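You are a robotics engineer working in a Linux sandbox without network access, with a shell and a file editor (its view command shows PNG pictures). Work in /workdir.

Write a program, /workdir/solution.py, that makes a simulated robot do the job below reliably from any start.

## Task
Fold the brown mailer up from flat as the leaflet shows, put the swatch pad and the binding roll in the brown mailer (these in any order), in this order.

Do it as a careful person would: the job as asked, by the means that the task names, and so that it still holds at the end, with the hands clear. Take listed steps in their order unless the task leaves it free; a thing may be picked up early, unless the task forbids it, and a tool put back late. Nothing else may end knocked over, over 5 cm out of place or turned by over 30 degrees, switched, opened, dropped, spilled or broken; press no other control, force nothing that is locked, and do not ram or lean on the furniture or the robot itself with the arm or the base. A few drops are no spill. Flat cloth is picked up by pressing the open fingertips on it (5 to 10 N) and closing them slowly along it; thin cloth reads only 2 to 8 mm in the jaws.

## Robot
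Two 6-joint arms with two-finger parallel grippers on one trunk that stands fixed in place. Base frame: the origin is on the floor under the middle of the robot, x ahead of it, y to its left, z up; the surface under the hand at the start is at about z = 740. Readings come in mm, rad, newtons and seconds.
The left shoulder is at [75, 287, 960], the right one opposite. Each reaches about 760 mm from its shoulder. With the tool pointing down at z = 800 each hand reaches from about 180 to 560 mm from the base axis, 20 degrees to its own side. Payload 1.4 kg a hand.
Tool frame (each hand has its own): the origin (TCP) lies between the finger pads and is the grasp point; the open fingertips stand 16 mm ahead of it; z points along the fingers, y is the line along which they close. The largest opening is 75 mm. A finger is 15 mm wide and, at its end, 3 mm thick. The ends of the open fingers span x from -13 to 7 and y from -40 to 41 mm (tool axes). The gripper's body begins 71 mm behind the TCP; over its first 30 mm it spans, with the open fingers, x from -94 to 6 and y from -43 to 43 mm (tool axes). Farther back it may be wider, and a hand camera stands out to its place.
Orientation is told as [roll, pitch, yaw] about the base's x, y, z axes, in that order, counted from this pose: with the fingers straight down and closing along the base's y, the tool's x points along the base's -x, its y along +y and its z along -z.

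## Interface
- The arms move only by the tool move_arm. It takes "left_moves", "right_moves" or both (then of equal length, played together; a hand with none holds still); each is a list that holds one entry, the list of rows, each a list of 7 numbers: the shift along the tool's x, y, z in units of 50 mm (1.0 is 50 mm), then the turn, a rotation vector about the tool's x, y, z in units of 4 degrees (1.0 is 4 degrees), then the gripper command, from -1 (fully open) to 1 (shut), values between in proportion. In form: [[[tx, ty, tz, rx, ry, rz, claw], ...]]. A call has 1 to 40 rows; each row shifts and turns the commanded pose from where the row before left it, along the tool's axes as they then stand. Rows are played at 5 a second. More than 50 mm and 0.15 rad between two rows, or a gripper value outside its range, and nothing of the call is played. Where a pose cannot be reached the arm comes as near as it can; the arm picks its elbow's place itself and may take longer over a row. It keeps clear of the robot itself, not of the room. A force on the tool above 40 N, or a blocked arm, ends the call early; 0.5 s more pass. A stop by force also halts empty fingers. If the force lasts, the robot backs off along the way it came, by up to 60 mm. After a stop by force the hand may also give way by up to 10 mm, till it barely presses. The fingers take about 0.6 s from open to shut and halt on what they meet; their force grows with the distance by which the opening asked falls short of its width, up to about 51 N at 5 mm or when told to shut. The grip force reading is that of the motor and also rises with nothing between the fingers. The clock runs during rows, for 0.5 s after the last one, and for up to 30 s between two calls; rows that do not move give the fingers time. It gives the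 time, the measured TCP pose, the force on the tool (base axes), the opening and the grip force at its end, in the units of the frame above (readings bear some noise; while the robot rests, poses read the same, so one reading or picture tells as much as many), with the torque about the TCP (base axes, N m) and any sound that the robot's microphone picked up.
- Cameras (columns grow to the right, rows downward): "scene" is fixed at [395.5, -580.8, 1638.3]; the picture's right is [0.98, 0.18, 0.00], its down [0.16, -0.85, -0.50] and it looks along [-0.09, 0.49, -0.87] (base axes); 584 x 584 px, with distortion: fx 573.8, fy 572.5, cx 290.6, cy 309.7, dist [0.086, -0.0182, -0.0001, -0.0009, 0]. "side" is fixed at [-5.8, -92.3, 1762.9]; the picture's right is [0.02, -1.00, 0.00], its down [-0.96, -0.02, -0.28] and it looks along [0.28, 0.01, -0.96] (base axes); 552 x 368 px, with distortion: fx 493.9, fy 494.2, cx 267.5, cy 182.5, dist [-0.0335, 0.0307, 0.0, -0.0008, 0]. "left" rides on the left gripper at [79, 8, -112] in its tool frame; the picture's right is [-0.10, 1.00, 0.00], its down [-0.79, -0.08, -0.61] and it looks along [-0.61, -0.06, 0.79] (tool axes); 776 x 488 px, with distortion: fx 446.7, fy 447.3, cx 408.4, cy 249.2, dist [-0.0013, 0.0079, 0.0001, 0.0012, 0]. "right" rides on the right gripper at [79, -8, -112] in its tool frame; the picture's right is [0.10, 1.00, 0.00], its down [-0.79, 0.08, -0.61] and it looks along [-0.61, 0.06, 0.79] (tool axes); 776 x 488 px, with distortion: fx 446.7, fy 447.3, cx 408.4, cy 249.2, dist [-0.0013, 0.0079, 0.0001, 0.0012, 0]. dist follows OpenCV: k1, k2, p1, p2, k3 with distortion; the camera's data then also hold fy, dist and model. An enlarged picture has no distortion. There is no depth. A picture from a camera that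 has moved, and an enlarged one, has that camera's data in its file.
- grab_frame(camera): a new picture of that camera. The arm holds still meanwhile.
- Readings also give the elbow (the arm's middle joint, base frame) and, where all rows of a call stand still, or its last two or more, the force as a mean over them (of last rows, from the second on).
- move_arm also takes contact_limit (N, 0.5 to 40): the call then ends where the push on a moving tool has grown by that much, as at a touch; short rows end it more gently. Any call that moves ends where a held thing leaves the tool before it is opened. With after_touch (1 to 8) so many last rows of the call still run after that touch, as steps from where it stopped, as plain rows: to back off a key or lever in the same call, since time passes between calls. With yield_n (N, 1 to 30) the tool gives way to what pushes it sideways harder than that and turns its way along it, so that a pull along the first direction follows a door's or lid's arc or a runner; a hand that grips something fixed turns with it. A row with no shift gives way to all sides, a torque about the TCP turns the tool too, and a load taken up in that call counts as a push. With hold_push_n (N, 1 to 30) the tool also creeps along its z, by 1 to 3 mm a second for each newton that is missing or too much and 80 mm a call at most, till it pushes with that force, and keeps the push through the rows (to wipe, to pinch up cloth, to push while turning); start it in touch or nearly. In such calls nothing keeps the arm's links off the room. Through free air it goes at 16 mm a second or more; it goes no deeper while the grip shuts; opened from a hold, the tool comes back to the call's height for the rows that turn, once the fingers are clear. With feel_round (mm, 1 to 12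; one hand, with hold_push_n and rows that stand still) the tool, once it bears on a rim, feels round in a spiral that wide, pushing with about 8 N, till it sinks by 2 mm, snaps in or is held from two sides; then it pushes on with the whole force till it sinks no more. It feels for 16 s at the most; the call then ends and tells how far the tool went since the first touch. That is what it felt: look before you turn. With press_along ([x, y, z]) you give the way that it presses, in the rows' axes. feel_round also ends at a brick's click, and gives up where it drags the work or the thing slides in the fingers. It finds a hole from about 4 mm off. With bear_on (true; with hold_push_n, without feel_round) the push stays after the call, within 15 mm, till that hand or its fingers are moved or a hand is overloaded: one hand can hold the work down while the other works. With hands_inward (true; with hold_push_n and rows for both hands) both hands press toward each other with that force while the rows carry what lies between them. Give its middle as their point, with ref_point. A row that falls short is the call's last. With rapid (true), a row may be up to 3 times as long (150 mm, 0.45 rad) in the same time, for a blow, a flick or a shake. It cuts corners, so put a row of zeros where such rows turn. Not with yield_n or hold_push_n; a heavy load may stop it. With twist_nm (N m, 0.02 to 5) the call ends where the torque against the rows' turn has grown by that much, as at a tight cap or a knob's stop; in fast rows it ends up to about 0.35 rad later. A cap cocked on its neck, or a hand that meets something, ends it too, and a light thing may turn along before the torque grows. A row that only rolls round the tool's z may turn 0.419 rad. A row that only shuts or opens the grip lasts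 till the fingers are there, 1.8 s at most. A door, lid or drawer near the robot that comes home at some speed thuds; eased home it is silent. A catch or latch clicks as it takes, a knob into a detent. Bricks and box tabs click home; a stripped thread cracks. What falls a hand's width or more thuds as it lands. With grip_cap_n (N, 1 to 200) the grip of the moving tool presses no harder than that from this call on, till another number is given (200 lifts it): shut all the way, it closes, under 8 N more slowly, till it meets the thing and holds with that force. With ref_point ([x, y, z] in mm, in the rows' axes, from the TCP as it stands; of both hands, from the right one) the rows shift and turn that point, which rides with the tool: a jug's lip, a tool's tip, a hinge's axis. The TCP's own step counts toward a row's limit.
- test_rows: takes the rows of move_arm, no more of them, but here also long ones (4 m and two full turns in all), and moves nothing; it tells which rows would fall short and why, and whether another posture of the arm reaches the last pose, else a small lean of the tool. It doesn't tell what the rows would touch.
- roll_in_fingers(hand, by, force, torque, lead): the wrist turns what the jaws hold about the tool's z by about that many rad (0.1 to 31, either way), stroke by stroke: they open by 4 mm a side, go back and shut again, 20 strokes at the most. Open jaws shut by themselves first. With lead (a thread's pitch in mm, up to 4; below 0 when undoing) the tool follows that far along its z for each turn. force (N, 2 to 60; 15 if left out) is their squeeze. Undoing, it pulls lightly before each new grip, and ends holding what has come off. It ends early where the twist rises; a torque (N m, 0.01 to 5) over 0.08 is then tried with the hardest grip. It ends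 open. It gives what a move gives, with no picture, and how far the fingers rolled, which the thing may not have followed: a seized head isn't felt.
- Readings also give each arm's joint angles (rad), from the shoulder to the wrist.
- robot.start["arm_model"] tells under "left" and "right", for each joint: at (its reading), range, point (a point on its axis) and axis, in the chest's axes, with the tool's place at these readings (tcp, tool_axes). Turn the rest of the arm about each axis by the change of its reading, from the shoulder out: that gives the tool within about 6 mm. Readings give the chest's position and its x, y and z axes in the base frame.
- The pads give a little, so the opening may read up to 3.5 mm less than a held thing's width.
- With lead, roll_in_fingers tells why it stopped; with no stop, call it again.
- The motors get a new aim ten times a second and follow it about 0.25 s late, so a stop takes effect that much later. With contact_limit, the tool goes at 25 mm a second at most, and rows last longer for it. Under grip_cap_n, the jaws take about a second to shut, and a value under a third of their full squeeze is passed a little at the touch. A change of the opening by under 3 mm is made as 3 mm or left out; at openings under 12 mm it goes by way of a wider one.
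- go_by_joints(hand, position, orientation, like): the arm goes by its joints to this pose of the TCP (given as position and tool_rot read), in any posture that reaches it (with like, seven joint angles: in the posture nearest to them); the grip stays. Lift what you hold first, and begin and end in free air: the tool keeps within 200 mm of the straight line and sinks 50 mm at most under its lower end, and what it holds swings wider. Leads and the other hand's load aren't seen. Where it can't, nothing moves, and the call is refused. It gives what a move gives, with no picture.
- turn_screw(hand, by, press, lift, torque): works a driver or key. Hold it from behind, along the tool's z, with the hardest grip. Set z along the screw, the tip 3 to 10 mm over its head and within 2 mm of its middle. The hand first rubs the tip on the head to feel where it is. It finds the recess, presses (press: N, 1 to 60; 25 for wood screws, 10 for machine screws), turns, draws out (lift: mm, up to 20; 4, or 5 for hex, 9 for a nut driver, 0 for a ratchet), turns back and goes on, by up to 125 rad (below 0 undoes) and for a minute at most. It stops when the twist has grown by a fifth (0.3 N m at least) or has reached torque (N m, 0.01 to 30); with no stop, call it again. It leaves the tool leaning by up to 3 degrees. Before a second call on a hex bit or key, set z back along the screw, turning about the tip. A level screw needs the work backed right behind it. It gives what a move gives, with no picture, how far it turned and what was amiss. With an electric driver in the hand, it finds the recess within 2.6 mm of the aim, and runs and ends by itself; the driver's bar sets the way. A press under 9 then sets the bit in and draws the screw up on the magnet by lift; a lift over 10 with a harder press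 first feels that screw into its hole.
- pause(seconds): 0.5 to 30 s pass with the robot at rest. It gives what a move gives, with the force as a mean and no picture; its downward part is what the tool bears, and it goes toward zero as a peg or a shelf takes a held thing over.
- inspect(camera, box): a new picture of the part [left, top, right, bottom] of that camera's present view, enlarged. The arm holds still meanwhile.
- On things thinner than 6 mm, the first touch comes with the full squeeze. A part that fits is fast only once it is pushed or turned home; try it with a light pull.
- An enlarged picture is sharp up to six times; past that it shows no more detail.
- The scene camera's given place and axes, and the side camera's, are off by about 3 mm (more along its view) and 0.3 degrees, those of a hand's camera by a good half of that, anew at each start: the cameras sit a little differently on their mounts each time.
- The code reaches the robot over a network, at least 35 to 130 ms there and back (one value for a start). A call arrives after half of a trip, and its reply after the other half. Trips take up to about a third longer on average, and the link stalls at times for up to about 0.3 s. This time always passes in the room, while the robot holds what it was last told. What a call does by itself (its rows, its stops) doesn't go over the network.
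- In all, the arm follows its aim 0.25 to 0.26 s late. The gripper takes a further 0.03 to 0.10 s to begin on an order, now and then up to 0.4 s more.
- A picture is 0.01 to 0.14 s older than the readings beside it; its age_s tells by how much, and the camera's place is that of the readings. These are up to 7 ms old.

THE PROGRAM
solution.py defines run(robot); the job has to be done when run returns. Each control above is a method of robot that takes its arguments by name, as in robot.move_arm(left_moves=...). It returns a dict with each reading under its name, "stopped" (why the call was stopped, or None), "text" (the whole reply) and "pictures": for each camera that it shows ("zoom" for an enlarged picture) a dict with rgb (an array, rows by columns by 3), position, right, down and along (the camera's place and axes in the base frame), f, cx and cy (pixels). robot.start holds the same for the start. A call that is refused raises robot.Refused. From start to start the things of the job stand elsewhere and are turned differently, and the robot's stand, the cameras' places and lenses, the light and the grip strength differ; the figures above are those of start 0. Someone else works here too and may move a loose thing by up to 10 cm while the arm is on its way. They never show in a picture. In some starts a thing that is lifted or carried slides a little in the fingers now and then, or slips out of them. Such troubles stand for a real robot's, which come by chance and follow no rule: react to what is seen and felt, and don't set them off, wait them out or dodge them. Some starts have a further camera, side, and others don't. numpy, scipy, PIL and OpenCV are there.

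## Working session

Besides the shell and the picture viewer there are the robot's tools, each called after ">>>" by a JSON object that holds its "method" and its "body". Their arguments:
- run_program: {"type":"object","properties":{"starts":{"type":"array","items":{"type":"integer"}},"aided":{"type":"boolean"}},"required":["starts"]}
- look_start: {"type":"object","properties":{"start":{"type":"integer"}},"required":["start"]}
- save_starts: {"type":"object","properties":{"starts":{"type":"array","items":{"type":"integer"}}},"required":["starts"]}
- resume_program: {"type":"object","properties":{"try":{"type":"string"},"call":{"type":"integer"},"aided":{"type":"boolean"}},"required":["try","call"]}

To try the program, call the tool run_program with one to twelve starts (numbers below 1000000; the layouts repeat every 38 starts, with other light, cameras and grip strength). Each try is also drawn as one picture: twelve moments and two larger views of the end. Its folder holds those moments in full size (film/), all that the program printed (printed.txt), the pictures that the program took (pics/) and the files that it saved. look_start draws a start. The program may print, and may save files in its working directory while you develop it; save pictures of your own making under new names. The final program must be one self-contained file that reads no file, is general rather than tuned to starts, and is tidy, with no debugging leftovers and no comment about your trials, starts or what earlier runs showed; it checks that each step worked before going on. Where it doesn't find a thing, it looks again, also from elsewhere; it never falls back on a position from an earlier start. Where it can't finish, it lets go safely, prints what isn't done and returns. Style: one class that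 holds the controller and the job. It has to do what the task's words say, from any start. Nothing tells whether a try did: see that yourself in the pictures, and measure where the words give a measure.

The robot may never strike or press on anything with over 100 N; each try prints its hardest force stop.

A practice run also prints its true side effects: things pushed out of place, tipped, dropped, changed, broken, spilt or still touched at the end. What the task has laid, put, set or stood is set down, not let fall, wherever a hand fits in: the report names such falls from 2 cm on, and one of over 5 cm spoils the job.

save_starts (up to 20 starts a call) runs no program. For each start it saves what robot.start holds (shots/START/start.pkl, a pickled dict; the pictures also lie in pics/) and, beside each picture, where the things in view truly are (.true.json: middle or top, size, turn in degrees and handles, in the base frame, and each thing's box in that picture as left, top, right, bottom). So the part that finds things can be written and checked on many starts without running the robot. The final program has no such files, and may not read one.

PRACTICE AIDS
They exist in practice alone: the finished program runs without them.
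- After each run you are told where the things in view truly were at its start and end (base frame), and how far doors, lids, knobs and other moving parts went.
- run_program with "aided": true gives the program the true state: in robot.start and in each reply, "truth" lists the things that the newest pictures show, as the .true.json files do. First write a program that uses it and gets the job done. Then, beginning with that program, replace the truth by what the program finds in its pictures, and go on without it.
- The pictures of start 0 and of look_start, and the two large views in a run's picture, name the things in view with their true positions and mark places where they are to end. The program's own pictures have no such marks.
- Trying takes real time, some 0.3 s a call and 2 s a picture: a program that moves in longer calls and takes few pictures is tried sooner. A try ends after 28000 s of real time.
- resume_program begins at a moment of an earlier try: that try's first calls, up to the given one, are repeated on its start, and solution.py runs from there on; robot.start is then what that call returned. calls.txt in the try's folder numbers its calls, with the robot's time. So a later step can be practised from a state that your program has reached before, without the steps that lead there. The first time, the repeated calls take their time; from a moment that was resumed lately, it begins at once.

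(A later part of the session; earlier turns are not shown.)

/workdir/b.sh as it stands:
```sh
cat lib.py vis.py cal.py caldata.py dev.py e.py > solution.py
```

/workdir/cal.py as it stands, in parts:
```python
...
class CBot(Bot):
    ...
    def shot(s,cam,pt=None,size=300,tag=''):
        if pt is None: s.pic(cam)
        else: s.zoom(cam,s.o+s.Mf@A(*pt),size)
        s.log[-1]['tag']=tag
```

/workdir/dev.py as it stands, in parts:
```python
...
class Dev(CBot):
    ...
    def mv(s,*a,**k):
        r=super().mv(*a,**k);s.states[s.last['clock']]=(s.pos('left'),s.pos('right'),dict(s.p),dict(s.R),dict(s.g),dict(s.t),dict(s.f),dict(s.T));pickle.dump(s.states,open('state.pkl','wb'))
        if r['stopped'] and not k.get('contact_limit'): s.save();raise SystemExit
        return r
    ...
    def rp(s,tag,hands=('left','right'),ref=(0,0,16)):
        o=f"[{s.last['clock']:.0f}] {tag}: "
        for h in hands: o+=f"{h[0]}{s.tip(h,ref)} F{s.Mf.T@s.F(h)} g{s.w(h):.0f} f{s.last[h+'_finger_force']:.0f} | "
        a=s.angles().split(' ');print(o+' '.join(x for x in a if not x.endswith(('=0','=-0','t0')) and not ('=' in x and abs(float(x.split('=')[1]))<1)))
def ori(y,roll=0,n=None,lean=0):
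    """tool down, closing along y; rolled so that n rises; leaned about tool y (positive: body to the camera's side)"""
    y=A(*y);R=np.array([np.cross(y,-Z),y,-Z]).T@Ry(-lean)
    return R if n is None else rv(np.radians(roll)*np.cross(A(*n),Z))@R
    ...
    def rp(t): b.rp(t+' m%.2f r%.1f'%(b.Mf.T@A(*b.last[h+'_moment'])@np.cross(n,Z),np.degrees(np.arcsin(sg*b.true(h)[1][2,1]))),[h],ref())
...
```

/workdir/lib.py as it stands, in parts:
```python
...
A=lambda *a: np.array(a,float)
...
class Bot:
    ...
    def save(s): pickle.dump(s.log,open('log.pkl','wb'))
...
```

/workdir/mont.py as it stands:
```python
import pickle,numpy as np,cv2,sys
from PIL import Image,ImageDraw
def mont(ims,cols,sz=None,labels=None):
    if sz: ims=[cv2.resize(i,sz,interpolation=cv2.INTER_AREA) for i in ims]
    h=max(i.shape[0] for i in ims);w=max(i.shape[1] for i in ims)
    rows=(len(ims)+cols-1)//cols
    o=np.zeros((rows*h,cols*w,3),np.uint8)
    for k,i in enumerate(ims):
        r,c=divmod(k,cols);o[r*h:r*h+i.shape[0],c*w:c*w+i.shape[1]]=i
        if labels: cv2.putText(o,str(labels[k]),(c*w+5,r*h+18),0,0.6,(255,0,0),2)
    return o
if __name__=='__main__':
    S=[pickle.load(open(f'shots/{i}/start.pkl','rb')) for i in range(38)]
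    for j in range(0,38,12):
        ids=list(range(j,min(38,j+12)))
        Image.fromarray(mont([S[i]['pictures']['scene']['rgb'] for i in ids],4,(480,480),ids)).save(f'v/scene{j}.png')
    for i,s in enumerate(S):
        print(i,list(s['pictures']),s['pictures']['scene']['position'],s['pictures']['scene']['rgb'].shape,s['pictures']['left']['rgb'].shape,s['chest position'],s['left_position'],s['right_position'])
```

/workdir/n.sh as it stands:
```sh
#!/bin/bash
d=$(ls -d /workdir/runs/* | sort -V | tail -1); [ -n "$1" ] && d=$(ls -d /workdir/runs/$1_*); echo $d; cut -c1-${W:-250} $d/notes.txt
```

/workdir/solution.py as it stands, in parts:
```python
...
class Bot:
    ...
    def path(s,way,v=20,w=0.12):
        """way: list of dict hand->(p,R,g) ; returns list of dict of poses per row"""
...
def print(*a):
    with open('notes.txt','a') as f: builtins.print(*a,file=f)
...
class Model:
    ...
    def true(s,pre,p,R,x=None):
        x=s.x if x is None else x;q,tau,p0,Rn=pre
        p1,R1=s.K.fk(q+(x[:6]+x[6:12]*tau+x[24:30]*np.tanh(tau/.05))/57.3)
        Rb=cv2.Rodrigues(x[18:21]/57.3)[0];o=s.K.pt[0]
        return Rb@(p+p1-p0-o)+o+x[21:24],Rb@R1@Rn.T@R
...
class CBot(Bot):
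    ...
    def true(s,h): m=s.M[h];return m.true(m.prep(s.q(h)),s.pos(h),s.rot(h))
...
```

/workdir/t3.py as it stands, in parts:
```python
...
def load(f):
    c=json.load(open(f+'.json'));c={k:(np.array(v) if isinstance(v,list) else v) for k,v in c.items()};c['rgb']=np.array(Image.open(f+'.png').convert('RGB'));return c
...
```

```bash
cd /workdir; cat cal.py; cat dev.py; cat e.py; cat sh.py
```

```text
KJ=A(300,330,400,17,15,9)
from scipy.optimize import least_squares
SIG=np.r_[[2.5]*6,[1e-3,.05,.1,.5,.5,.1],[.2]*3,[1.5,1.5,2],[.4]*3,[10,6,5],[1e-3,1e-3,1e-3,.3,.2,.2]]
class Model:
    def __init__(s,m,x=None):
        s.K=Kin(m);s.x=np.zeros(30) if x is None else np.array(x);s.q=s.K.at.copy()
    def prep(s,q):
        p,R,PP,W=s.K.fk(q,True);tau=np.zeros(6)
        for x,m,k in [(PP[2],1.0,2),(PP[3],0.8,3),(PP[4],0.4,4),(p+R@A(-44,0,-120),1.0,6)]:
            d=x-PP[:k];tau[:k]+=-9.81e-3*m*(W[:k,0]*d[:,1]-W[:k,1]*d[:,0])
        return q,tau,p,R
    def true(s,pre,p,R,x=None):
        x=s.x if x is None else x;q,tau,p0,Rn=pre
        p1,R1=s.K.fk(q+(x[:6]+x[6:12]*tau+x[24:30]*np.tanh(tau/.05))/57.3)
        Rb=cv2.Rodrigues(x[18:21]/57.3)[0];o=s.K.pt[0]
        return Rb@(p+p1-p0-o)+o+x[21:24],Rb@R1@Rn.T@R
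    def cmd(s,p,R,q=None):
        pc,Rc=p,R;q=s.q if q is None else q
        for _ in range(3):
            q,e=s.K.ik(pc,Rc,q);pt,Rt=s.true(s.prep(q),pc,Rc);pc=pc+p-pt;Rc=R@Rt.T@Rc
        return pc,Rc,q,e
class CBot(Bot):
    """poses given are true ones, in the mailer frame when f=True"""
    def __init__(s,robot,cal,models=None):
        super().__init__(robot);models=models or robot.start['arm_model']
        s.M={h:Model(models[h],cal[h]) for h in cal};s.t={h:s.true(h) for h in cal};s.cams={}
        for h in cal:s.M[h].q=s.q(h)
        s.f={h:np.zeros(3) for h in cal}
    def true(s,h): m=s.M[h];return m.true(m.prep(s.q(h)),s.pos(h),s.rot(h))
    def cam(s,h,c):
        p,R=s.pos(h),s.rot(h);pt,Rt=s.true(h);x=s.M[h].x
        return setcam(c,rv(x[12:15]/57.3)@camR(c)@R@Rt.T,pt+Rt@(R.T@(c['position']-p)+x[15:18]))
    def setframe(s,o,M): s.o,s.Mf=o,M
    def mv(s,way,v=20,w=0.12,**kw):
        """waypoint: hand->(point,R,g[,ref]) in the mailer frame; point is where tool point ref goes"""
        if isinstance(way,dict): way=[way]
        out=[]
        for wp in way:
            tg={};n=wp.get('n',1)
            for h in ('left','right'):
                if h in wp:
                    p,R,g=wp[h][:3];ref=A(*wp[h][3]) if len(wp[h])>3 else A(0,0,16)
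                    p0,Ra=s.t[h];R=Ra if R is None else s.Mf@R;a=p0+Ra@ref;p=a if p is None else s.o+s.Mf@np.array(p,float)
                    g0=s.g[h] if not out else [x[h][2] for x in [{h:(0,0,s.g[h])}]+out if h in x][-1]
                    f1=s.Mf@A(*wp[h][4]) if len(wp[h])>4 else np.zeros(3)
                    tg[h]=(a,p,Ra,logR(Ra.T@R),g0,g0 if g is None else g,ref,s.f[h],f1)
                    n=max(n,int(np.linalg.norm(f1-s.f[h])/12)+1)
                    n=max(n,int(np.ceil(np.linalg.norm(p-a)/wp.get('v',v)-1e-6)),int(np.ceil(np.linalg.norm(tg[h][3])/w-1e-6)))
            for k in range(1,n+1):
                row={}
                for h,(a,p,Ra,d,g0,g,ref,f0,f1) in tg.items():
                    R=Ra@rv(d*k/n);pp=a+(p-a)*k/n-R@ref;s.t[h]=pp,R
                    f=s.f[h]=f0+(f1-f0)*k/n
                    pc,Rc,q,e=s.M[h].cmd(pp+0.12*f,R);s.M[h].q=q
                    if e>2: print('UNREACH',h,pp,round(e,1),np.round(q,2))
                    if f.any():
                        K=s.M[h].K;pa,Rb,J=K.jac(q);J[:3]/=1000
                        q2=q+J.T@np.r_[f,np.cross(R@ref,f)/1000]/KJ;pb,R2=K.fk(q2);pc=pc+pb-pa;Rc=R2@Rb.T@Rc
                        if K.margin(q2)<0: print('FFLIMIT',np.round(q2,2))
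                    row[h]=(pc,Rc,g0+(g-g0)*k/n)
                out.append(row)
        r=s.go(out,v=49,w=0.149,**kw)
        if r['stopped']:
            for h in s.t:s.t[h]=s.true(h);s.f[h]=np.zeros(3)
        return r
    def tip(s,h,ref=(0,0,16)):
        p,R=s.true(h);return s.Mf.T@(p+R@A(*ref)-s.o)
    def rp(s,tag,hands=('left','right'),ref=(0,0,16)):
        o=f"[{s.last['clock']:.0f}] {tag}: "
        for h in hands: o+=f"{h[0]}{s.tip(h,ref)} F{s.Mf.T@s.F(h)} g{s.last[h+'_grip_width']:.0f} | "
        a=s.angles().split(' ');print(o+' '.join(x for x in a if not x.endswith(('=0','=-0'))))
    def shot(s,cam,pt=None,size=300,tag=''):
        if pt is None: s.pic(cam)
        else: s.zoom(cam,s.o+s.Mf@A(*pt),size)
        s.log[-1]['tag']=tag
import glob,os
Z=A(0,0,1.)
class Dev(CBot):
    def __init__(s,robot,k,res='*'):
        c=CAL[k];super().__init__(robot,{h:c[h] for h in('left','right')},c['models']);s.states={}
        if robot.start['clock']>0:
            for f in sorted(glob.glob(f'/workdir/runs/{res}_*/state.pkl'))[::-1]:
                d=pickle.load(open(f,'rb'))
                if len(next(iter(d.values())))!=8: continue
                key=min(d,key=lambda t:abs(t-robot.start['clock'])) if d else -9
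                if abs(key-robot.start['clock'])<3 and np.linalg.norm(d[key][0]-s.pos('left'))+np.linalg.norm(d[key][1]-s.pos('right'))<6:
                    s.p,s.R,s.g,s.t,s.f,T=d[key][2:];T.update(s.T);s.T=T;s.states={t:x for t,x in d.items() if t<=key};print('resumed',f,key);break
            else: print('NO STATE')
        s.cams=pickle.load(open(f'/workdir/shots/{k}/start.pkl','rb'))['pictures'];s.fr()
    def fr(s): s.setframe(*s.frame())
    def mv(s,*a,**k):
        r=super().mv(*a,**k);s.states[s.last['clock']]=(s.pos('left'),s.pos('right'),dict(s.p),dict(s.R),dict(s.g),dict(s.t),dict(s.f),dict(s.T));pickle.dump(s.states,open('state.pkl','wb'))
        if r['stopped'] and not k.get('contact_limit'): s.save();raise SystemExit
        return r
    def ang(s,n): return s.T['brown mailer '+n]['now']
    def w(s,h): return s.last[h+'_grip_width']
    def rp(s,tag,hands=('left','right'),ref=(0,0,16)):
        o=f"[{s.last['clock']:.0f}] {tag}: "
        for h in hands: o+=f"{h[0]}{s.tip(h,ref)} F{s.Mf.T@s.F(h)} g{s.w(h):.0f} f{s.last[h+'_finger_force']:.0f} | "
        a=s.angles().split(' ');print(o+' '.join(x for x in a if not x.endswith(('=0','=-0','t0')) and not ('=' in x and abs(float(x.split('=')[1]))<1)))
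def ori(y,roll=0,n=None,lean=0):
    """tool down, closing along y; rolled so that n rises; leaned about tool y (positive: body to the camera's side)"""
    y=A(*y);R=np.array([np.cross(y,-Z),y,-Z]).T@Ry(-lean)
    return R if n is None else rv(np.radians(roll)*np.cross(A(*n),Z))@R
def squeeze(b,h,P,n,sg,rolls,cap=9,N=20,lat=0,lean=0,land=True,tilt=-1.8,span=69):
    n=A(*n);y=sg*n;ref=lambda g=None:(0,-sg*(b.w(h) if g is None else g)/2,16);pt=lambda z:(P[0],P[1],z);O=lambda a:ori(y,a,n,lean)
    def rp(t): b.rp(t+' m%.2f r%.1f'%(b.Mf.T@A(*b.last[h+'_moment'])@np.cross(n,Z),np.degrees(np.arcsin(sg*b.true(h)[1][2,1]))),[h],ref())
    if land:
        b.mv([{h:(pt(70),O(tilt),75,ref(75))},{h:(pt(12),None,75,ref(75))},{h:(pt(2.8),None,75,ref(75)),'v':4},{h:(pt(2.8),None,75,ref(75),-N*Z)}],v=30);rp('down')
    b.mv({h:(pt(2.8),None,span-9,ref(span),-N*Z)},grip_cap_n=cap);rp('shut')
    for a in rolls:
        b.mv({h:(pt(2.8),O(a),span-9,ref(span),-N*Z-n*lat*min(1,max(a,0)/12)),'n':3});rp(f'roll{a}')
        if b.w(h)<span-8: return False
    return True
def transit(b,h,pt,R,g,ref=(0,0,16),up=130):
    """joint-space move to above pt"""
    m=b.M[h];K=m.K;p0,R0_=b.t[h]
    z=b.Mf.T@(p0+R0_@A(0,0,16)-b.o)
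    if z[2]<up-10: b.mv({h:((z[0],z[1],up),None,None)},v=30)
    Rw=b.Mf@R;p=b.o+b.Mf@A(pt[0],pt[1],up)-Rw@A(*ref);best=None
    az=np.arctan2(*(p-K.pt[0])[1::-1])
    for q6 in (-1.5,0,1.5):
        q,e=K.ik(p,Rw,A(az,.8,1.4,.9,1.57,q6),80)
        if best is None or e<best[1]-.1: best=q,e
    q0=m.q.copy();q1=best[0]
    if best[1]>2: print('TRANSIT off',best)
    n=int(np.abs(q1-q0).max()/.2)+1;way=[]
    for k in range(1,n+1):
        pp,RR=K.fk(q0+(q1-q0)*k/n);way.append({h:(b.Mf.T@(pp-b.o),b.Mf.T@RR,g,(0,0,0))})
    b.mv(way,v=45,w=.145)
def lever(b,h,H,n,sg,a,r,steps,cap,N,lat=0,lean=0,bite=9,land=True,th0=0,tilt=-1.8,rep=1):
    """H: hinge point; anchor a inside; steps of (roll, angle or None for stick)"""
    n=A(*n);y=sg*n;P=A(*H,2.8)-a*n;ref=lambda g:(0,-sg*g/2,16);O=lambda x:ori(y,x,n,lean)
    def rp(t): b.rp(t+' r%.0f'%(np.degrees(np.arcsin(sg*b.true(h)[1][2,1]))),[h],ref(b.w(h)))
    if land:
        b.mv([{h:(P+70*Z,O(tilt),75,ref(75))},{h:(P+10*Z,None,75,ref(75))}]*(land<2)+[{h:(P,O(tilt),75,ref(75)),"v":4},{h:(P,None,75,ref(75),-N*Z)}],v=30);rp("down")
    p=r*np.sin(np.radians(th0));g=a+r*np.cos(np.radians(th0))
    b.mv({h:(P,None,g-bite,ref(g),-N*Z)},grip_cap_n=cap);rp('shut')
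    for i,(ro,th) in enumerate(steps):
        x=np.radians(ro);d=np.arcsin((p+a*np.sin(x))/r) if th is None else np.radians(th-ro)
        g=a*np.cos(x)+r*np.cos(d)
        b.mv({h:(P,O(ro),max(0,g-bite),ref(g),-N*Z-n*lat*min(1,max(ro,0)/12)),'n':3})
        if i%rep==rep-1 or i==len(steps)-1: rp(f'{ro}/{ro+np.degrees(d):.0f} g{g:.0f}')
    return P,ref,O

rad=np.radians
def D2(a): return A(np.cos(rad(a)),np.sin(rad(a)))
def ear(b,h,su,sv,th,angles,R,d=42,hg=28,F=2):
    e=A(su*np.cos(rad(th)),0,np.sin(rad(th)));n=A(-su*np.sin(rad(th)),0,np.cos(rad(th)));v=A(0,sv,0);W=[]
    for a in angles:
        c,s_=D2(a);t=c*v+s_*n;m=-s_*v+c*n
        W.append({h:(A(64*su,100*sv,1.4)+hg*e+d*t-5*m,R(a) if callable(R) else R,0,(0,0,14),F*m)})
    return W
def chainpt(th,tau,s,off):
    """(outward, up) of a point on the inner wall's outer face"""
    return A(103.3,1.4)+58*D2(180-th)*[-1,1]+6.7*D2(th+tau/2)+s*D2(th+tau)+off*D2(th+tau-90)
def run(robot):
    b=Dev(robot,30,'025');h='left'
    try:
        R=Rz(45)@R0
        b.mv([{h:((-85,70,90),None,0)},{h:((-75,170,110),Rz(-20)@R0,0)},{h:((-50,145,80),R,0)}],v=30)
        b.mv(ear(b,h,-1,1,80,[20,5,-10,-25],R,hg=36,F=0),v=15);b.rp('ear',[h])
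        for a in (-40,-55,-70,-85,-100):
            b.mv(ear(b,h,-1,1,80,[a+14],Rz(60)@R0,hg=36,F=0),v=8);b.rp(f'ear{a}',[h])
    except SystemExit: pass
    b.save()
import sys,glob,pickle
from mont import *
def last(): return sorted(glob.glob('runs/*'),key=lambda s:int(s.split('/')[1].split('_')[0]))[-1]
if __name__=='__main__':
    import argparse
    p=argparse.ArgumentParser();p.add_argument('-r',default=None);p.add_argument('-c',default='');p.add_argument('-i',default=':');p.add_argument('-n',type=int,default=4);p.add_argument('-w',type=int,default=400)
    a=p.parse_args();d=glob.glob(f'runs/{int(a.r):03d}_*')[0] if a.r else last()
    L=pickle.load(open(d+'/log.pkl','rb'))
    ids=[i for i,x in enumerate(L) if not a.c or x['cam'] in a.c.split(',')]
    if ':' in a.i: ids=ids[slice(*[int(x) if x else None for x in a.i.split(':')])]
    else: ids=[int(x) for x in a.i.split(',')]
    ims=[L[i]['pic']['rgb'] for i in ids]
    ims=[cv2.resize(m,(a.w,int(a.w*m.shape[0]/m.shape[1])),interpolation=cv2.INTER_AREA) for m in ims]
    Image.fromarray(mont(ims,a.n,None,[f"{i} {L[i].get('tag','')}" for i in ids])).save('v/a.png');print(d,ids)
```

```bash
cd /workdir; cat vis.py; cat t8.py; cat top.py; W=300 ./n.sh 031; cat runs/031_start30/calls.txt | cut -c1-100 | tail -15; ls runs/031_start30
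```

```text
TH=2.8
def half_outline():
    notch=[(-122+11*np.cos(a),11*np.sin(a)) for a in np.linspace(0,np.pi/2,5)]
    return notch+[(-122,101.4),(-120,101.4),(-117.7,135),(-104,161),(-70,161),(-67,157),(-67,101.4),(-65.4,101.4),(-65.4,162.7),(-62,162.7),
      (-58.7,225),(-47,225),(-45.5,228),(-23.5,228),(-22,225),(22,225),(23.5,228),(45.5,228),(47,225),(58.7,225),(62,162.7),(65.4,162.7),(65.4,101.4),(67,101.4),(67,157),(70,161),(104,161),(117.7,135),
      (120,101.4),(123.3,101.4),(123.3,93),(126,93),(129,104),(138,117),(155,129.5),(178,142),(223,142),(240,93),(247,93),(247,88),(278,88),(288,85),(295.5,77),(299,65),(299,0)]
def samples(poly,step=5,closed=False):
    poly=np.array(poly,float);P=[];N=[];I=[]
    for i,(a,b) in enumerate(zip(poly[:-1],poly[1:])):
        L=np.linalg.norm(b-a)
        if L<8: continue
        t=(b-a)/L;n=int(max(1,(L-4)//step))
        for f in (np.arange(n)+.5)/n: P.append(a+t*(2+f*(L-4)));N.append((-t[1],t[0]));I.append(i)
    return np.array(P),np.array(N),np.array(I)
def template():
    P,N,I=samples(half_outline())
    keep=~((np.abs(np.abs(P[:,0])-66.2)<1.5)&(P[:,1]>100))&(P[:,1]>12)|(P[:,0]>290)|(P[:,1]>200)
    P,N,I=P[keep],N[keep],I[keep]
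    m=A(1,-1);P=np.vstack([P,P*m]);N=np.vstack([N,N*m]);I=np.r_[I,I]
    return np.c_[P,np.full(len(P),TH)],np.c_[N,np.zeros(len(P))],I
def cardness(rgb):
    f=cv2.GaussianBlur(rgb.astype(np.float32),(0,0),0.8);r,g,b=f[...,0],f[...,1],f[...,2]
    return ((r-b>0.13*r)&(r>90)&(g>0.68*r)&(g<0.93*r)).astype(np.float32)
def samp(im,uv): 
    uv=uv.astype(np.float32)
    return cv2.remap(im,uv[...,0],uv[...,1],cv2.INTER_LINEAR,borderMode=cv2.BORDER_REPLICATE)
def setcam(c,Rc,t):
    c=dict(c);c['position']=t;c['right'],c['down'],c['along']=Rc;return c
def fit_cam(c,P,N,dbg=None):
    H,W=c['rgb'].shape[:2];card=cardness(c['rgb']);red=cv2.GaussianBlur(c['rgb'][...,0].astype(np.float32),(0,0),0.7)
    mx=c['rgb'].max(2).astype(int);mn=c['rgb'].min(2).astype(int)
    dark=cv2.morphologyEx(((np.abs(c["rgb"][...,2].astype(int)-c["rgb"][...,0])<0.12*mx+4)&(mx<110)).astype('uint8'),cv2.MORPH_OPEN,np.ones((7,7)));dark=cv2.dilate(dark,np.ones((9,9))).astype(np.float32)
    Rc,t=camR(c),c['position'].copy()
    sc=cv2.GaussianBlur((card-0.5)*(1-dark),(0,0),4);sc=np.pad(sc,1)
    best=-1e9
    for step in (1.5,0.5):
        R1=Rc
        g=np.arange(-5,6)*step if step>1 else np.arange(-3,4)*step
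        for a in g[::1]:
            for b_ in g:
                for r in g[::2] if step>1 else g:
                    Rr=Rx(a)@Ry(b_)@Rz(r)@R1;cc=setcam(c,Rr,t)
                    v=samp(sc,proj(cc,np.stack([P[::2]-5*N[::2],P[::2]+5*N[::2]]))+1);s=v[0].sum()-v[1].sum()
                    if s>best:best,Rc=s,Rr
    for rng in (25,18,12,8,5,3,3):
        cc=setcam(c,Rc,t);uv=proj(cc,P);T=np.cross(N,[0,0,1]);tt=proj(cc,P+T)-uv;n=tt[:,::-1]*[1,-1];n/=np.linalg.norm(n,axis=1)[:,None]
        n*=np.sign(((proj(cc,P+N)-uv)*n).sum(1))[:,None]
        k=np.arange(-rng-3,rng+3.1,.5);S=uv[:,None]+n[:,None]*k[None,:,None]
        r=samp(red,S);cd=samp(card,S);g=(r[:,4:-8]-r[:,8:-4])*cd[:,:-12];kk=k[6:-6]
        j=np.argmax(g,1);ii=np.arange(len(P));j=np.clip(j,1,g.shape[1]-2)
        a,b_,c_=g[ii,j-1],g[ii,j],g[ii,j+1];off=kk[j]+0.5*np.clip((a-c_)/(2*(a-2*b_+c_)-1e-6),-1,1)
        e=uv+n*off[:,None];ok=(b_>18)&(samp(dark,e[None])[0]<.5)&(e>3).all(1)&(e<[W-4,H-4]).all(1)&((P-t)@Rc[2]>50)
        for it in range(3):
            f=lambda x:((proj(setcam(c,rv(x[:3]/300)@Rc,t+x[3:]),P[ok])-e[ok])*n[ok]).sum(1)
            r0=f(np.zeros(6));J=np.array([f(x*.1)-r0 for x in np.eye(6)]).T/.1
            w=1/(1+(r0/(rng/5))**2);Hs=(J.T*w)@J+np.eye(6)*0.02*rng/3;x=-np.linalg.solve(Hs,(J.T*w)@r0)
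            Rc,t=rv(x[:3]/300)@Rc,t+x[3:]
    cc=setcam(c,Rc,t)
    return cc,e,n,ok,r0,Hs
exec(open('lib.py').read().split('import builtins')[0]);exec(open('caldata.py').read())
K=Kin(CAL[30]['models']['left'])
def ok(r,z,t,side=0,yaw=0):
    R=Ry(-t)@Rx(side)@Rz(yaw)@R0;p=A(60+r,300,740+z)-R@A(0,0,16)
    best=9e9
    for q0 in (A(0,1,1.2,.9,1.57,0),A(0,.4,2,.5,1.57,0)):
        q,e=K.ik(p,R,q0,60);best=min(best,e if K.margin(q)>0.03 or q[2]<0.1 and K.margin(q)>=0 else 99)
    return best<1
for z in (3,60,120):
  for t in (-55,-50,-45,-40,-35,-30,-15,0,15,30,45,60):
    rs=[r for r in range(100,760,10) if ok(r,z,t)]
    print('z',z,'tilt out',t,(rs[0],rs[-1]) if rs else None, end=' | ')
    rs=[r for r in range(100,760,10) if ok(r,z,t,0,180)] if 0 else []
  print()
for s in (30,45,60):
  for yaw in (0,90,-90):
    rs=[r for r in range(100,760,10) if ok(r,3,0,s,yaw)];print('side',s,'yaw',yaw,(rs[0],rs[-1]) if rs else None,end=' | ')
print()
for t in (-50,-45,-40,-35,0,30):
    rs=[r for r in range(100,760,10) if ok(r,3,t,0,90)];print('yaw90 t',t,(rs[0],rs[-1]) if rs else None,end=' | ')
import pickle,json,sys,numpy as np,cv2
from PIL import Image
exec(open('lib.py').read().split('import builtins')[0])
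def rect(c,x0=50,x1=950,y0=-650,y1=600,s=3.0,z=740):
    X,Y=np.meshgrid(np.arange(x1,x0,-s),np.arange(y1,y0,-s),indexing='ij')
    uv=proj(c,np.stack([X,Y,np.full_like(X,z)],-1)).astype(np.float32)
    return cv2.remap(c['rgb'],uv[...,0],uv[...,1],cv2.INTER_LINEAR)
if __name__=='__main__':
    ims=[]
    for k in map(int,sys.argv[1:]):
        s=pickle.load(open(f'shots/{k}/start.pkl','rb'))
        im=rect(s['pictures']['side'])
        for x in range(100,950,100): cv2.line(im,(0,int((950-x)/3)),(8,int((950-x)/3)),(255,255,0));cv2.putText(im,str(x),(10,int((950-x)/3)+4),0,.3,(255,255,0))
        for y in range(-600,600,200): cv2.line(im,(int((600-y)/3),0),(int((600-y)/3),300 if y==0 else 8),(255,255,0))
        cv2.putText(im,str(k),(380,20),0,.6,(255,0,0),2)
        ims.append(im)
    n=4;ims+=[ims[0]*0]*(-len(ims)%n)
    Image.fromarray(np.vstack([np.hstack(ims[i:i+n]) for i in range(0,len(ims),n)])).save('v/a.png')
/workdir/runs/031_start30
resumed /workdir/runs/030_start30/state.pkl 108.6
[117] ear90: l[-27.7 101.2  39.8] F[-1.5  2.9 -1.1] g0 f42 | M[376, 55, 741] y-75 Lfe=94.9 F=84.1 LI=3.8 Rfe=-26.5
[120] ear160: l[-55.1  61.5  34.8] F[ 0.8 -0.6  0.8] g0 f42 | M[376, 55, 741] y-75 Lfe=163.4 F=79 Rfe=-26.5 LI=3.8
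[136] held: l[-54.9  61.5  34.8] F[0.  0.5 0. ] g0 f42 | M[376, 55, 741] y-75 Lfe=163.3 F=79 Rfe=-26.3 LI=3.9
[140] rest: l[-19.9 134.5  89. ] F[-0.6 -1.1 -0.6] g0 f42 | M[376, 55, 741] y-75 Lfe=98 F=79 LI=3.9 Rfe=-26.3
[143] down: l[  0.4 237.4  -0.4] F[3.5 2.5 9.4] g75 f0 | M[376, 55, 741] y-75 LI=3.9 F=79 Lfe=98 Rfe=-26.3
[144] wedge: l[ -1.  234.3  -0.9] F[ 3.7 15.9 25.9] g75 f0 | M[376, 55, 741] y-75 LI=3.9 F=79 Lfe=98 Rfe=-26.3
[146] (210, 12): l[ -2.  218.1   7.3] F[-0.3  4.7  1.1] g75 f0 | M[376, 55, 741] y-75 LI=9.1 LT=3.7 LO=1.4 F=79 Lfe=98 Rfe=-26.3
[147] (198, 30): l[ -2.9 201.7  27.7] F[-0.3  4.2 -0.7] g75 f0 | M[376, 55, 741] y-75 LI=17.2 LT=11.4 LO=8.7 F=79 Lfe=98 Rfe=-26.3
[148] (182, 45): l[ -2.3 182.5  44.3] F[ 0.7  2.3 -1.3] g75 f0 | M[376, 55, 741] y-75 LI=19.5 LT=19.2 LO=16.9 Lfe=98 F=79 Rfe=-26.2
[150] (160, 58): l[ -1.6 158.5  58.1] F[-0.7  2.6 -0.1] g75 f0 | M[376, 55, 741] y-75 LI=12 LT=12.8 LO=41 Lfe=98 F=79 Rfe=-26.2
49 104.5 s move_arm
50 106.8 s move_arm
51 108.6 s move_arm
52 116.7 s move_arm
53 119.8 s move_arm
54 119.9 s inspect
55 135.5 s pause
56 140.1 s move_arm
57 142.9 s move_arm
58 144.4 s move_arm
59 145.6 s move_arm
60 147.0 s move_arm
61 148.4 s move_arm
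62 150.1 s move_arm
63 150.2 s grab_frame
calls.txt
film
film.png
log.pkl
notes.txt
pics
printed.txt
solution.py
state.pkl
```

View /workdir/start0/pics/000_scene.png

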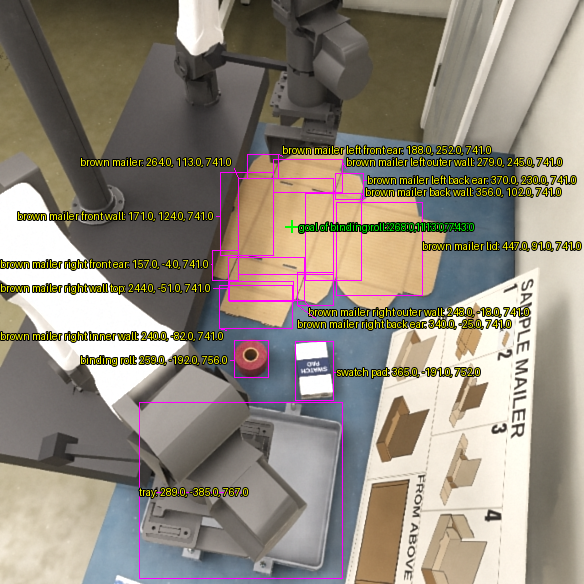

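```bash
cd /workdir; python3 sh.py -r 31 -n 2 -w 700; cat runs/031_start30/solution.py | tail -30; ls runs/031_start30/film; python3 - <<'E'
import json
d=json.load(open('shots/30/pics/000_scene.true.json')) if __import__('os').path.exists('shots/30/pics/000_scene.true.json') else None
import glob
print(glob.glob('shots/30/*'),glob.glob('shots/30/pics/*'))
print(json.dumps(d)[:3500])
E
```

```text
runs/031_start30 [0, 1]
        if i%rep==rep-1 or i==len(steps)-1: rp(f'{ro}/{ro+np.degrees(d):.0f} g{g:.0f}')
    return P,ref,O

rad=np.radians
def D2(a): return A(np.cos(rad(a)),np.sin(rad(a)))
def ear(b,h,su,sv,th,angles,R,d=42,hg=28,F=2):
    e=A(su*np.cos(rad(th)),0,np.sin(rad(th)));n=A(-su*np.sin(rad(th)),0,np.cos(rad(th)));v=A(0,sv,0);W=[]
    for a in angles:
        c,s_=D2(a);t=c*v+s_*n;m=-s_*v+c*n
        W.append({h:(A(64*su,100*sv,1.4)+hg*e+d*t-5*m,R(a) if callable(R) else R,0,(0,0,14),F*m)})
    return W
def chainpt(th,tau,s,off):
    """(outward, up) of a point on the inner wall's outer face"""
    return A(103.3,1.4)+58*D2(180-th)*[-1,1]+6.7*D2(th+tau/2)+s*D2(th+tau)+off*D2(th+tau-90)
def run(robot):
    b=Dev(robot,30,'030');h='left';n=(0,1,0);sg=1;y=n;O=lambda x,l=0:ori(y,x,n,l)
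    try:
        R=lambda a:Rz(np.clip(90-a,-50,60))@R0
        b.mv([{h:((0,200,90),O(0),0)},{h:((-85,145,90),R(0),0)}]+ear(b,h,-1,1,80,range(-10,91,10),R,hg=33),v=15);b.rp('ear90',[h])
        b.mv(ear(b,h,-1,1,80,range(100,161,10),R,hg=33),v=15);b.rp('ear160',[h]);b.shot('scene',(-40,100,30),300)
        b.upd(robot.pause(seconds=15));b.rp('held',[h])
        b.mv(ear(b,h,-1,1,80,range(145,59,-15),R,F=0,hg=33)+[{h:((-20,135,90),None,0)}],v=15);b.rp('rest',[h])
        ref=(0,37.5,16)
        b.mv([{h:((0,240,70),O(-30),75,ref)},{h:((0,236,8),None,75,ref)},{h:((0,236,1.5),None,75,ref,(0,0,-3)),'v':4}],v=25);b.rp('down',[h],ref)
        b.mv({h:((0,217,1.5),None,75,ref,(0,-3,-2)),'v':5});b.rp('wedge',[h],ref)
        for p in [(210,12),(198,30),(182,45),(160,58)]:
            b.mv({h:((0,*p),None,75,ref,(0,-3,1)),'v':6});b.rp(f'{p}',[h],ref)
        b.shot(h)
    except SystemExit: pass
    b.save()
00_63s.png
01_68s.png
02_73s.png
03_89s.png
04_96s.png
05_103s.png
06_103s.png
07_109s.png
08_117s.png
09_136s.png
10_143s.png
11_150s.png
['shots/30/start.pkl', 'shots/30/pics'] ['shots/30/pics/000_scene.png', 'shots/30/pics/000_left.json', 'shots/30/pics/000_left.png', 'shots/30/pics/000_side.true.json', 'shots/30/pics/000_scene.json', 'shots/30/pics/000_scene.true.json', 'shots/30/pics/000_right.true.json', 'shots/30/pics/000_right.png', 'shots/30/pics/000_left.true.json', 'shots/30/pics/000_side.json', 'shots/30/pics/000_right.json', 'shots/30/pics/000_side.png']
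{"time_s": 0.0, "things": [{"name": "brown mailer", "centre": [376.0, 54.0, 741.0], "size": [206.0, 128.0, 3.0], "yaw": -74.0, "tilt": 0, "foot_top_z": [740.0, 743.0], "box": [262, 321, 361, 440]}, {"name": "swatch pad", "centre": [343.0, -251.0, 752.0], "size": [93.0, 53.0, 25.0], "yaw": 157.0, "tilt": 0, "foot_top_z": [740.0, 765.0], "box": [365, 243, 424, 266]}, {"name": "brown mailer inside", "top": [379.0, 55.0, 743.0], "size": [162.0, 101.0], "yaw": -74.0}, {"name": "binding roll", "centre": [516.0, -200.0, 756.0], "size": [54.0, 54.0, 32.0], "yaw": 172.0, "tilt": 0, "foot_top_z": [740.0, 772.0], "box": [281, 229, 310, 262]}, {"name": "brown mailer front wall", "centre": [287.0, 28.0, 741.0], "moves": "turns", "axis": [-0.28, 0.96, 0.0], "pivot": [314.0, 36.0, 741.0], "now": 0.0, "shut_open": [90.0, 0.0], "box": [354, 330, 397, 442]}, {"name": "brown mailer right front ear", "centre": [323.0, -95.0, 741.0], "handles": [[334.0, -116.0, 741.0]], "moves": "turns", "axis": [-0.96, -0.28, 0.0], "pivot": [313.0, -68.0, 741.0], "now": -0.0, "shut_open": [90.0, 0.0], "box": [363, 304, 395, 333]}, {"name": "brown mailer right inner wall", "centre": [430.0, -135.0, 741.0], "handles": [[436.0, -155.0, 741.0]], "moves": "turns", "axis": [-0.96, -0.28, 0.0], "pivot": [422.0, -107.0, 741.0], "now": 0.0, "shut_open": [90.0, 0.0], "box": [289, 272, 360, 301]}, {"name": "brown mailer right wall top", "centre": [422.0, -104.0, 741.0], "moves": "turns", "axis": [-0.96, -0.28, 0.0], "pivot": [421.0, -101.0, 741.0], "now": 0.0, "shut_open": [90.0, 0.0], "box": [288, 295, 360, 303]}, {"name": "brown mailer left front ear", "centre": [252.0, 152.0, 741.0], "handles": [[249.0, 175.0, 741.0]], "moves": "turns", "axis": [0.96, 0.28, 0.0], "pivot": [258.0, 124.0, 741.0], "now": -0.0, "shut_open":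 [90.0, 0.0], "box": [355, 437, 396, 481]}, {"name": "brown mailer right outer wall", "centre": [413.0, -73.0, 741.0], "moves": "turns", "axis": [-0.96, -0.28, 0.0], "pivot": [404.0, -45.0, 741.0], "now": 0.0, "shut_open": [90.0, 0.0], "box": [281, 296, 363, 329]}, {"name": "brown mailer left outer wall", "centre": [339.0, 181.0, 741.0], "moves": "turns", "axis": [0.96, 0.28, 0.0], "pivot": [347.0, 153.0, 741.0], "now": 0.0, "shut_open": [90.0, 0.0], "box": [255, 429, 355, 479]}, {"name": "brown mailer left wall top", "centre": [330.0, 212.0, 741.0], "moves": "turns", "axis": [0.96, 0.28, 0.0], "pivot": [331.0, 209.0, 741.0], "now": 0.0, "shut_open": [90.0, 0.0], "box": [258, 467, 350, 481]}, {"name": "brown mailer left inner wall", "centre": [321.0, 243.0, 741.0], "handles": [[315.0, 263.0, 741.0]], "moves": "turns", "axis": [0.96, 0.28, 0.0], "pivot": [329.0, 215.0, 741.0], "now": 0.0, "shut_open": [90.0, 0.0], "box": [252, 472, 351, 525]}, {"name": "brown mailer back wall", "centre": [465.0, 80.0, 741.0], "moves": "turns", "axis": [0.28, -0.96, 0.0], "pivot": [437.0, 72.0, 741.0], "now": -0.0, "shut_open": [90.0, 0.0], "box": [222, 320, 282, 428]}, {"name": "tray", "centre": [389.0, -435.0, 767.0], "size": [244.0, 272.0, 55.0], "yaw": -90.0, "tilt": 0, "foot_top_z": [740.0, 795.0], "box": [317, 149, 473, 242]}, {"name": "brown mailer right back ear", "centre": [500.0, -44.0, 741.0], "handles": [[502.0, -67.0, 741.0]], "moves": "turns", "axis": [-0.96, -0.28, 0.0], "pivot": [493.0, -16.0, 741.0], "now": 0.0, "shut_open": [90.0, 0.0], "box": [248, 296, 284, 323]}]}
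```

View /workdir/v/a.png

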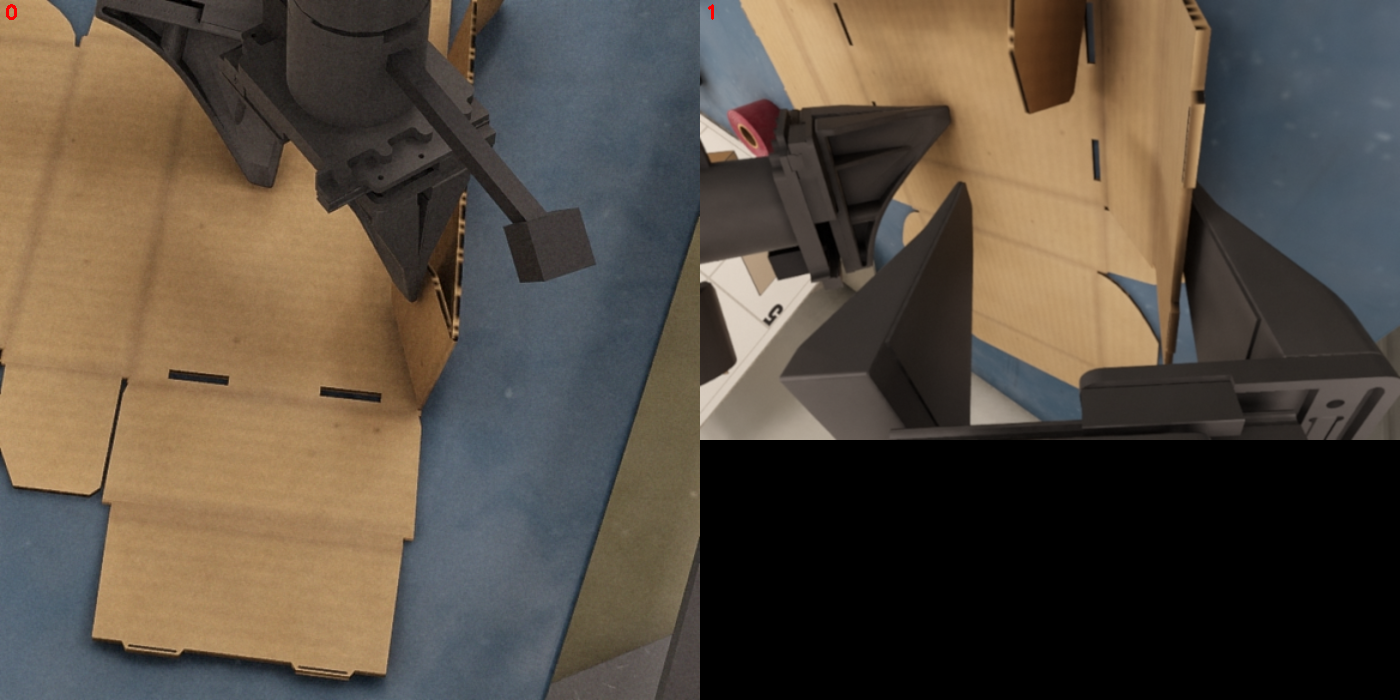

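```bash
cd /workdir; cat > e.py <<'E'
def run(robot):
    b=Dev(robot,30,'031');h='left';n=(0,1,0);O=lambda x,l=0:ori(n,x,n,l)
    try:
        ro=lambda g:(0,g/2,16);ri=lambda g:(0,-g/2,16)
        b.mv({h:((0,158,58),O(-30),75,ro(75))})
        for p,a,g in [((125,80),-25,60),((100,95),-20,45),((78,88),-15,30),((66,75),-10,20),((62,64),-5,20)]:
            R=O(a);b.mv({h:(A(0,*p)-R@A(*ro(g)),R,g,(0,0,0)),'v':8});b.rp(f'{p}',[h],ro(g))
        b.shot('scene',(-20,100,40),260)
        R=O(0);b.mv({h:((0,62,64),R,0),'v':4});b.rp('shut',[h])
        b.mv({h:(A(0,62,66)-R@A(*ri(66)),R,66,(0,0,0)),'v':4});b.rp('open',[h],ri(66))
        b.shot('scene',(-20,100,40),260)
        for p,g in [((62,50),66),((66,36),60),((72,26),50),((80,22),36)]:
            b.mv({h:(A(0,*p)-R@A(*ri(g)),R,g,(0,0,0)),'v':5});b.rp(f'{p}',[h],ri(g))
        b.shot('scene',(-20,100,40),260);b.shot(h)
        for g in (24,16,10,4):
            r=b.mv({h:((0,100,22),R,g),'n':4},grip_cap_n=30);b.rp(f'g{g}',[h]);print([(k,r[k]) for k in r if 'sound' in k or 'hear' in k or 'mic' in k])
        print(r['text'])
        b.shot('scene',(-20,100,40),260);b.shot(h)
        b.mv([{h:(None,None,40),'n':4},{h:((0,100,110),None,None)}]);b.rp('up',[h]);b.shot('scene',(-20,100,40),260);b.shot(h)
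    except SystemExit: pass
    b.save()
E
sh b.sh
```

```text
(no output)
```

>>> {"method": "resume_program", "body": {"try": "031_start30", "call": 62, "aided": true}}

```text
start 30: the program ran to its end; ended at 178 s after 25 calls; force stops 0; side effects: mailer is still touched; picture: runs/036_start30/film.png
truly, at the start (base frame, mm): brown mailer middle [376.0, 54.0, 741.0], turned -74.0 degrees; swatch pad middle [343.0, -251.0, 752.0], turned 157.0 degrees; brown mailer inside top [379.0, 55.0, 743.0], turned -74.0 degrees; binding roll middle [516.0, -200.0, 756.0], turned 172.0 degrees; brown mailer front wall middle [287.0, 28.0, 741.0], turned to 0.0 degrees (shut 90.0, open 0.0); brown mailer right front ear middle [323.0, -95.0, 741.0], turned to -0.0 degrees (shut 90.0, open 0.0); brown mailer right inner wall middle [430.0, -135.0, 741.0], turned to 0.0 degrees (shut 90.0, open 0.0); brown mailer right wall top middle [422.0, -104.0, 741.0], turned to 0.0 degrees (shut 90.0, open 0.0); brown mailer left front ear middle [252.0, 152.0, 741.0], turned to -0.0 degrees (shut 90.0, open 0.0); brown mailer right outer wall middle [413.0, -73.0, 741.0], turned to 0.0 degrees (shut 90.0, open 0.0); brown mailer left outer wall middle [339.0, 181.0, 741.0], turned to 0.0 degrees (shut 90.0, open 0.0); brown mailer left wall top middle [330.0, 212.0, 741.0], turned to 0.0 degrees (shut 90.0, open 0.0); brown mailer left inner wall middle [321.0, 243.0, 741.0], turned to 0.0 degrees (shut 90.0, open 0.0); brown mailer back wall middle [465.0, 80.0, 741.0], turned to -0.0 degrees (shut 90.0, open 0.0); tray middle [389.0, -435.0, 767.0], turned -90.0 degrees; brown mailer right back ear middle [500.0, -44.0, 741.0], turned to 0.0 degrees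 (shut 90.0, open 0.0)
truly, at the end (base frame, mm): brown mailer middle [376.0, 55.0, 741.0], turned -75.0 degrees; swatch pad middle [343.0, -251.0, 752.0], turned 157.0 degrees; brown mailer inside top [380.0, 56.0, 743.0], turned -75.0 degrees; binding roll middle [516.0, -200.0, 756.0], turned 172.0 degrees; brown mailer left inner wall middle [341.0, 182.0, 801.0], turned to 7.5 degrees (shut 90.0, open 0.0); brown mailer back wall middle [466.0, 80.0, 741.0], turned to 0.0 degrees (shut 90.0, open 0.0); brown mailer front wall middle [309.0, 37.0, 770.0], turned to 78.8 degrees (shut 90.0, open 0.0); brown mailer left front ear middle [310.0, 137.0, 774.0], turned to 98.0 degrees (shut 90.0, open 0.0); brown mailer left wall top middle [336.0, 200.0, 776.0], turned to 88.2 degrees (shut 90.0, open 0.0); brown mailer left outer wall middle [342.0, 179.0, 757.0], turned to 32.5 degrees (shut 90.0, open 0.0); brown mailer right outer wall middle [411.0, -72.0, 742.0], turned to 0.1 degrees (shut 90.0, open 0.0); brown mailer right back ear middle [499.0, -44.0, 742.0], turned to 0.0 degrees (shut 90.0, open 0.0); brown mailer right front ear middle [331.0, -87.0, 766.0], turned to -25.9 degrees (shut 90.0, open 0.0); brown mailer right wall top middle [420.0, -104.0, 742.0], turned to -0.0 degrees (shut 90.0, open 0.0); brown mailer left back ear middle [430.0, 204.0, 742.0], turned to 0.0 degrees (shut 90.0, open 0.0); brown mailer lid middle [554.0, 105.0, 742.0], turned to -0.0 degrees (shut 90.0, open 0.0)
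truly, parts that move: brown mailer front wall turns from 90 (shut) to 0 (open) degrees: 0 at the start, 0 to 84.1 on the way, 78.8 at the end; brown mailer right front ear turns from 90 (shut) to 0 (open) degrees: -0 at the start, -26.5 to -0 on the way, -25.9 at the end; brown mailer right inner wall turns from 90 (shut) to 0 (open) degrees: 0 at the start, 0 to 0 on the way, -0 at the end; brown mailer right wall top turns from 90 (shut) to 0 (open) degrees: 0 at the start, 0 to 0 on the way, -0 at the end; brown mailer left front ear turns from 90 (shut) to 0 (open) degrees: -0 at the start, -0 to 163.4 on the way, 98 at the end; brown mailer right outer wall turns from 90 (shut) to 0 (open) degrees: 0 at the start, 0 to 0.1 on the way, 0.1 at the end; brown mailer left outer wall turns from 90 (shut) to 0 (open) degrees: 0 at the start, 0 to 99 on the way, 32.5 at the end; brown mailer left wall top turns from 90 (shut) to 0 (open) degrees: 0 at the start, 0 to 148.5 on the way, 88.2 at the end
```

```bash
cd /workdir; W=300 ./n.sh; python3 sh.py -n 4 -w 450
```

```text
/workdir/runs/036_start30
resumed /workdir/runs/031_start30/state.pkl 150.1
[153] (125, 80): l[ -0.9 128.2  77.9] F[-3.1  1.7 -0.2] g61 f1 | M[376, 55, 741] y-75 LI=9.8 LT=10 LO=67.8 Lfe=98 F=79 Rfe=-26.2
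[154] (100, 95): l[  0.2 103.2  94.3] F[ 3.1 -0.4 -0.4] g46 f1 | M[376, 55, 741] y-75 LI=9.4 LT=9.5 LO=84 F=79 Lfe=98 Rfe=-26.2
[155] (78, 88): l[-0.7 82.7 87.9] F[-1.3  3.9  1.8] g32 f1 | M[376, 55, 741] y-75 LI=14.3 LT=15.5 LO=93.5 Lfe=108.6 F=79 Rfe=-26.2
[157] (66, 75): l[-1.2 67.5 80.9] F[ 0.4  2.1 16.5] g25 f11 | M[376, 55, 741] y-75 LI=14.5 LT=25.7 LO=99 F=78.6 Lfe=150.4 Rfe=-26.2
[158] (62, 64): l[-0.9 60.7 71.6] F[ 2.6 -0.2 16.7] g27 f16 | M[376, 55, 741] y-75 LI=6.8 LT=51.1 LO=98.7 Lfe=149.4 F=78.6 Rfe=-26.1
[160] shut: l[-0.2 60.5 69.4] F[ 1.5 -0.7 10.6] g27 f17 | M[376, 55, 741] y-75 LI=9.7 LT=64.9 LO=88.1 Lfe=99.3 F=78.9 Rfe=-26.1
[162] open: l[-0.6 65.2 65.1] F[0.1 0.2 0.7] g66 f1 | M[376, 55, 741] y-75 LI=11 LT=64.6 Lfe=98 LO=48.2 F=78.9 Rfe=-26
[164] (62, 50): l[-2.5 70.4 49.6] F[1.1 2.5 3.3] g66 f1 | M[376, 55, 741] y-75 LI=11.9 LT=83.7 LO=38.9 Lfe=98 F=78.9 Rfe=-26
[165] (66, 36): l[-3.3 77.9 36. ] F[1.  4.  5.5] g60 f2 | M[376, 55, 741] y-75 LI=13.3 LO=28.2 Lfe=96.6 LT=109.4 F=78.9 Rfe=-26
[166] (72, 26): l[-3.4 87.8 25.3] F[-1.4  5.2  2. ] g50 f2 | M[376, 55, 741] y-75 LI=12.7 LO=19.4 Lfe=104.5 LT=130.8 F=78.9 Rfe=-26
[167] (80, 22): l[-3.6 93.9 22.4] F[-0.1  1.9  4.9] g41 f0 | M[376, 55, 741] y-75 LI=13.5 LO=15.5 Lfe=106.3 LT=138.4 F=78.9 Rfe=-26
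[169] g24: l[ -3.2 107.2  21.5] F[ 1.  -0.2  1.4] g24 f1 | M[376, 55, 741] y-75 LI=13.7 LO=14.8 Lfe=114.2 LT=145.7 F=78.9 Rfe=-26
[]
[171] g16: l[ -3.2 103.6  21.7] F[0.6 0.5 1.7] g16 f0 | M[376, 55, 741] y-75 LI=13.9 LO=16.1 Lfe=118.2 LT=147.2 F=78.9 Rfe=-26
[]
[172] g10: l[ -2.4 101.9  22.1] F[ 2.  -0.7  2.9] g10 f0 | M[376, 55, 741] y-75 LI=13.6 LO=15.2 Lfe=116.5 LT=147.4 F=78.9 Rfe=-26
[]
[174] g4: l[ -1.2 100.1  21.7] F[ 1.4 -0.6  0.1] g4 f0 | M[376, 55, 741] y-75 LI=13.3 LO=16.6 Lfe=119.6 LT=148.5 F=78.9 Rfe=-26
[]
clock: 174.1
left_position: [347.7, 149.5, 779.2]
left_tool_rot: [-0.035, 0.025, 0.274]
left_wrist_force: [1.5, -0.2, 0.1]
left_mean force: [1.27, -0.59, 0.67]
left_moment: [-0.02, 0.03, 0.01]
left_grip_width: 3.7
left_finger_force: 0.4
left_joint angles: [0.379, 0.581, 0.0, 1.93, 0.63, 1.529, 0.653]
left_elbow: [212.9, 239.0, 1181.0]
right_position: [391.4, 42.6, 751.9]
right_tool_rot: [0.541, -0.152, 0.181]
right_wrist_force: [1.1, -4.4, 28.4]
right_mean force: [0.82, -4.12, 27.97]
right_moment: [0.1, 0.2, 0.05]
right_grip_width: 0.0
right_finger_force: 40.8
right_joint angles: [0.618, 0.899, 0.0, 1.578, 0.288, 1.147, 0.476]
right_elbow: [245.0, -169.1, 1124.0]
left joints allow a turn about the tool's z of: [2.793, -1.396]
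chest position: [-0.4, -0.3, 960.1]
chest axes: [[1.0, 0.0, 0.0004], [0.0, 1.0, 0.0001], [-0.0004, -0.0001, 1.0]]
[178] up: l[ -1.4  99.8 109. ] F[-0.  -0.1 -1.5] g40 f0 | M[376, 55, 741] y-75 LI=7.5 F=78.8 Lfe=98 LT=88.2 LO=32.5 Rfe=-25.9
runs/036_start30 [0, 1, 2, 3, 4, 5, 6, 7]
```

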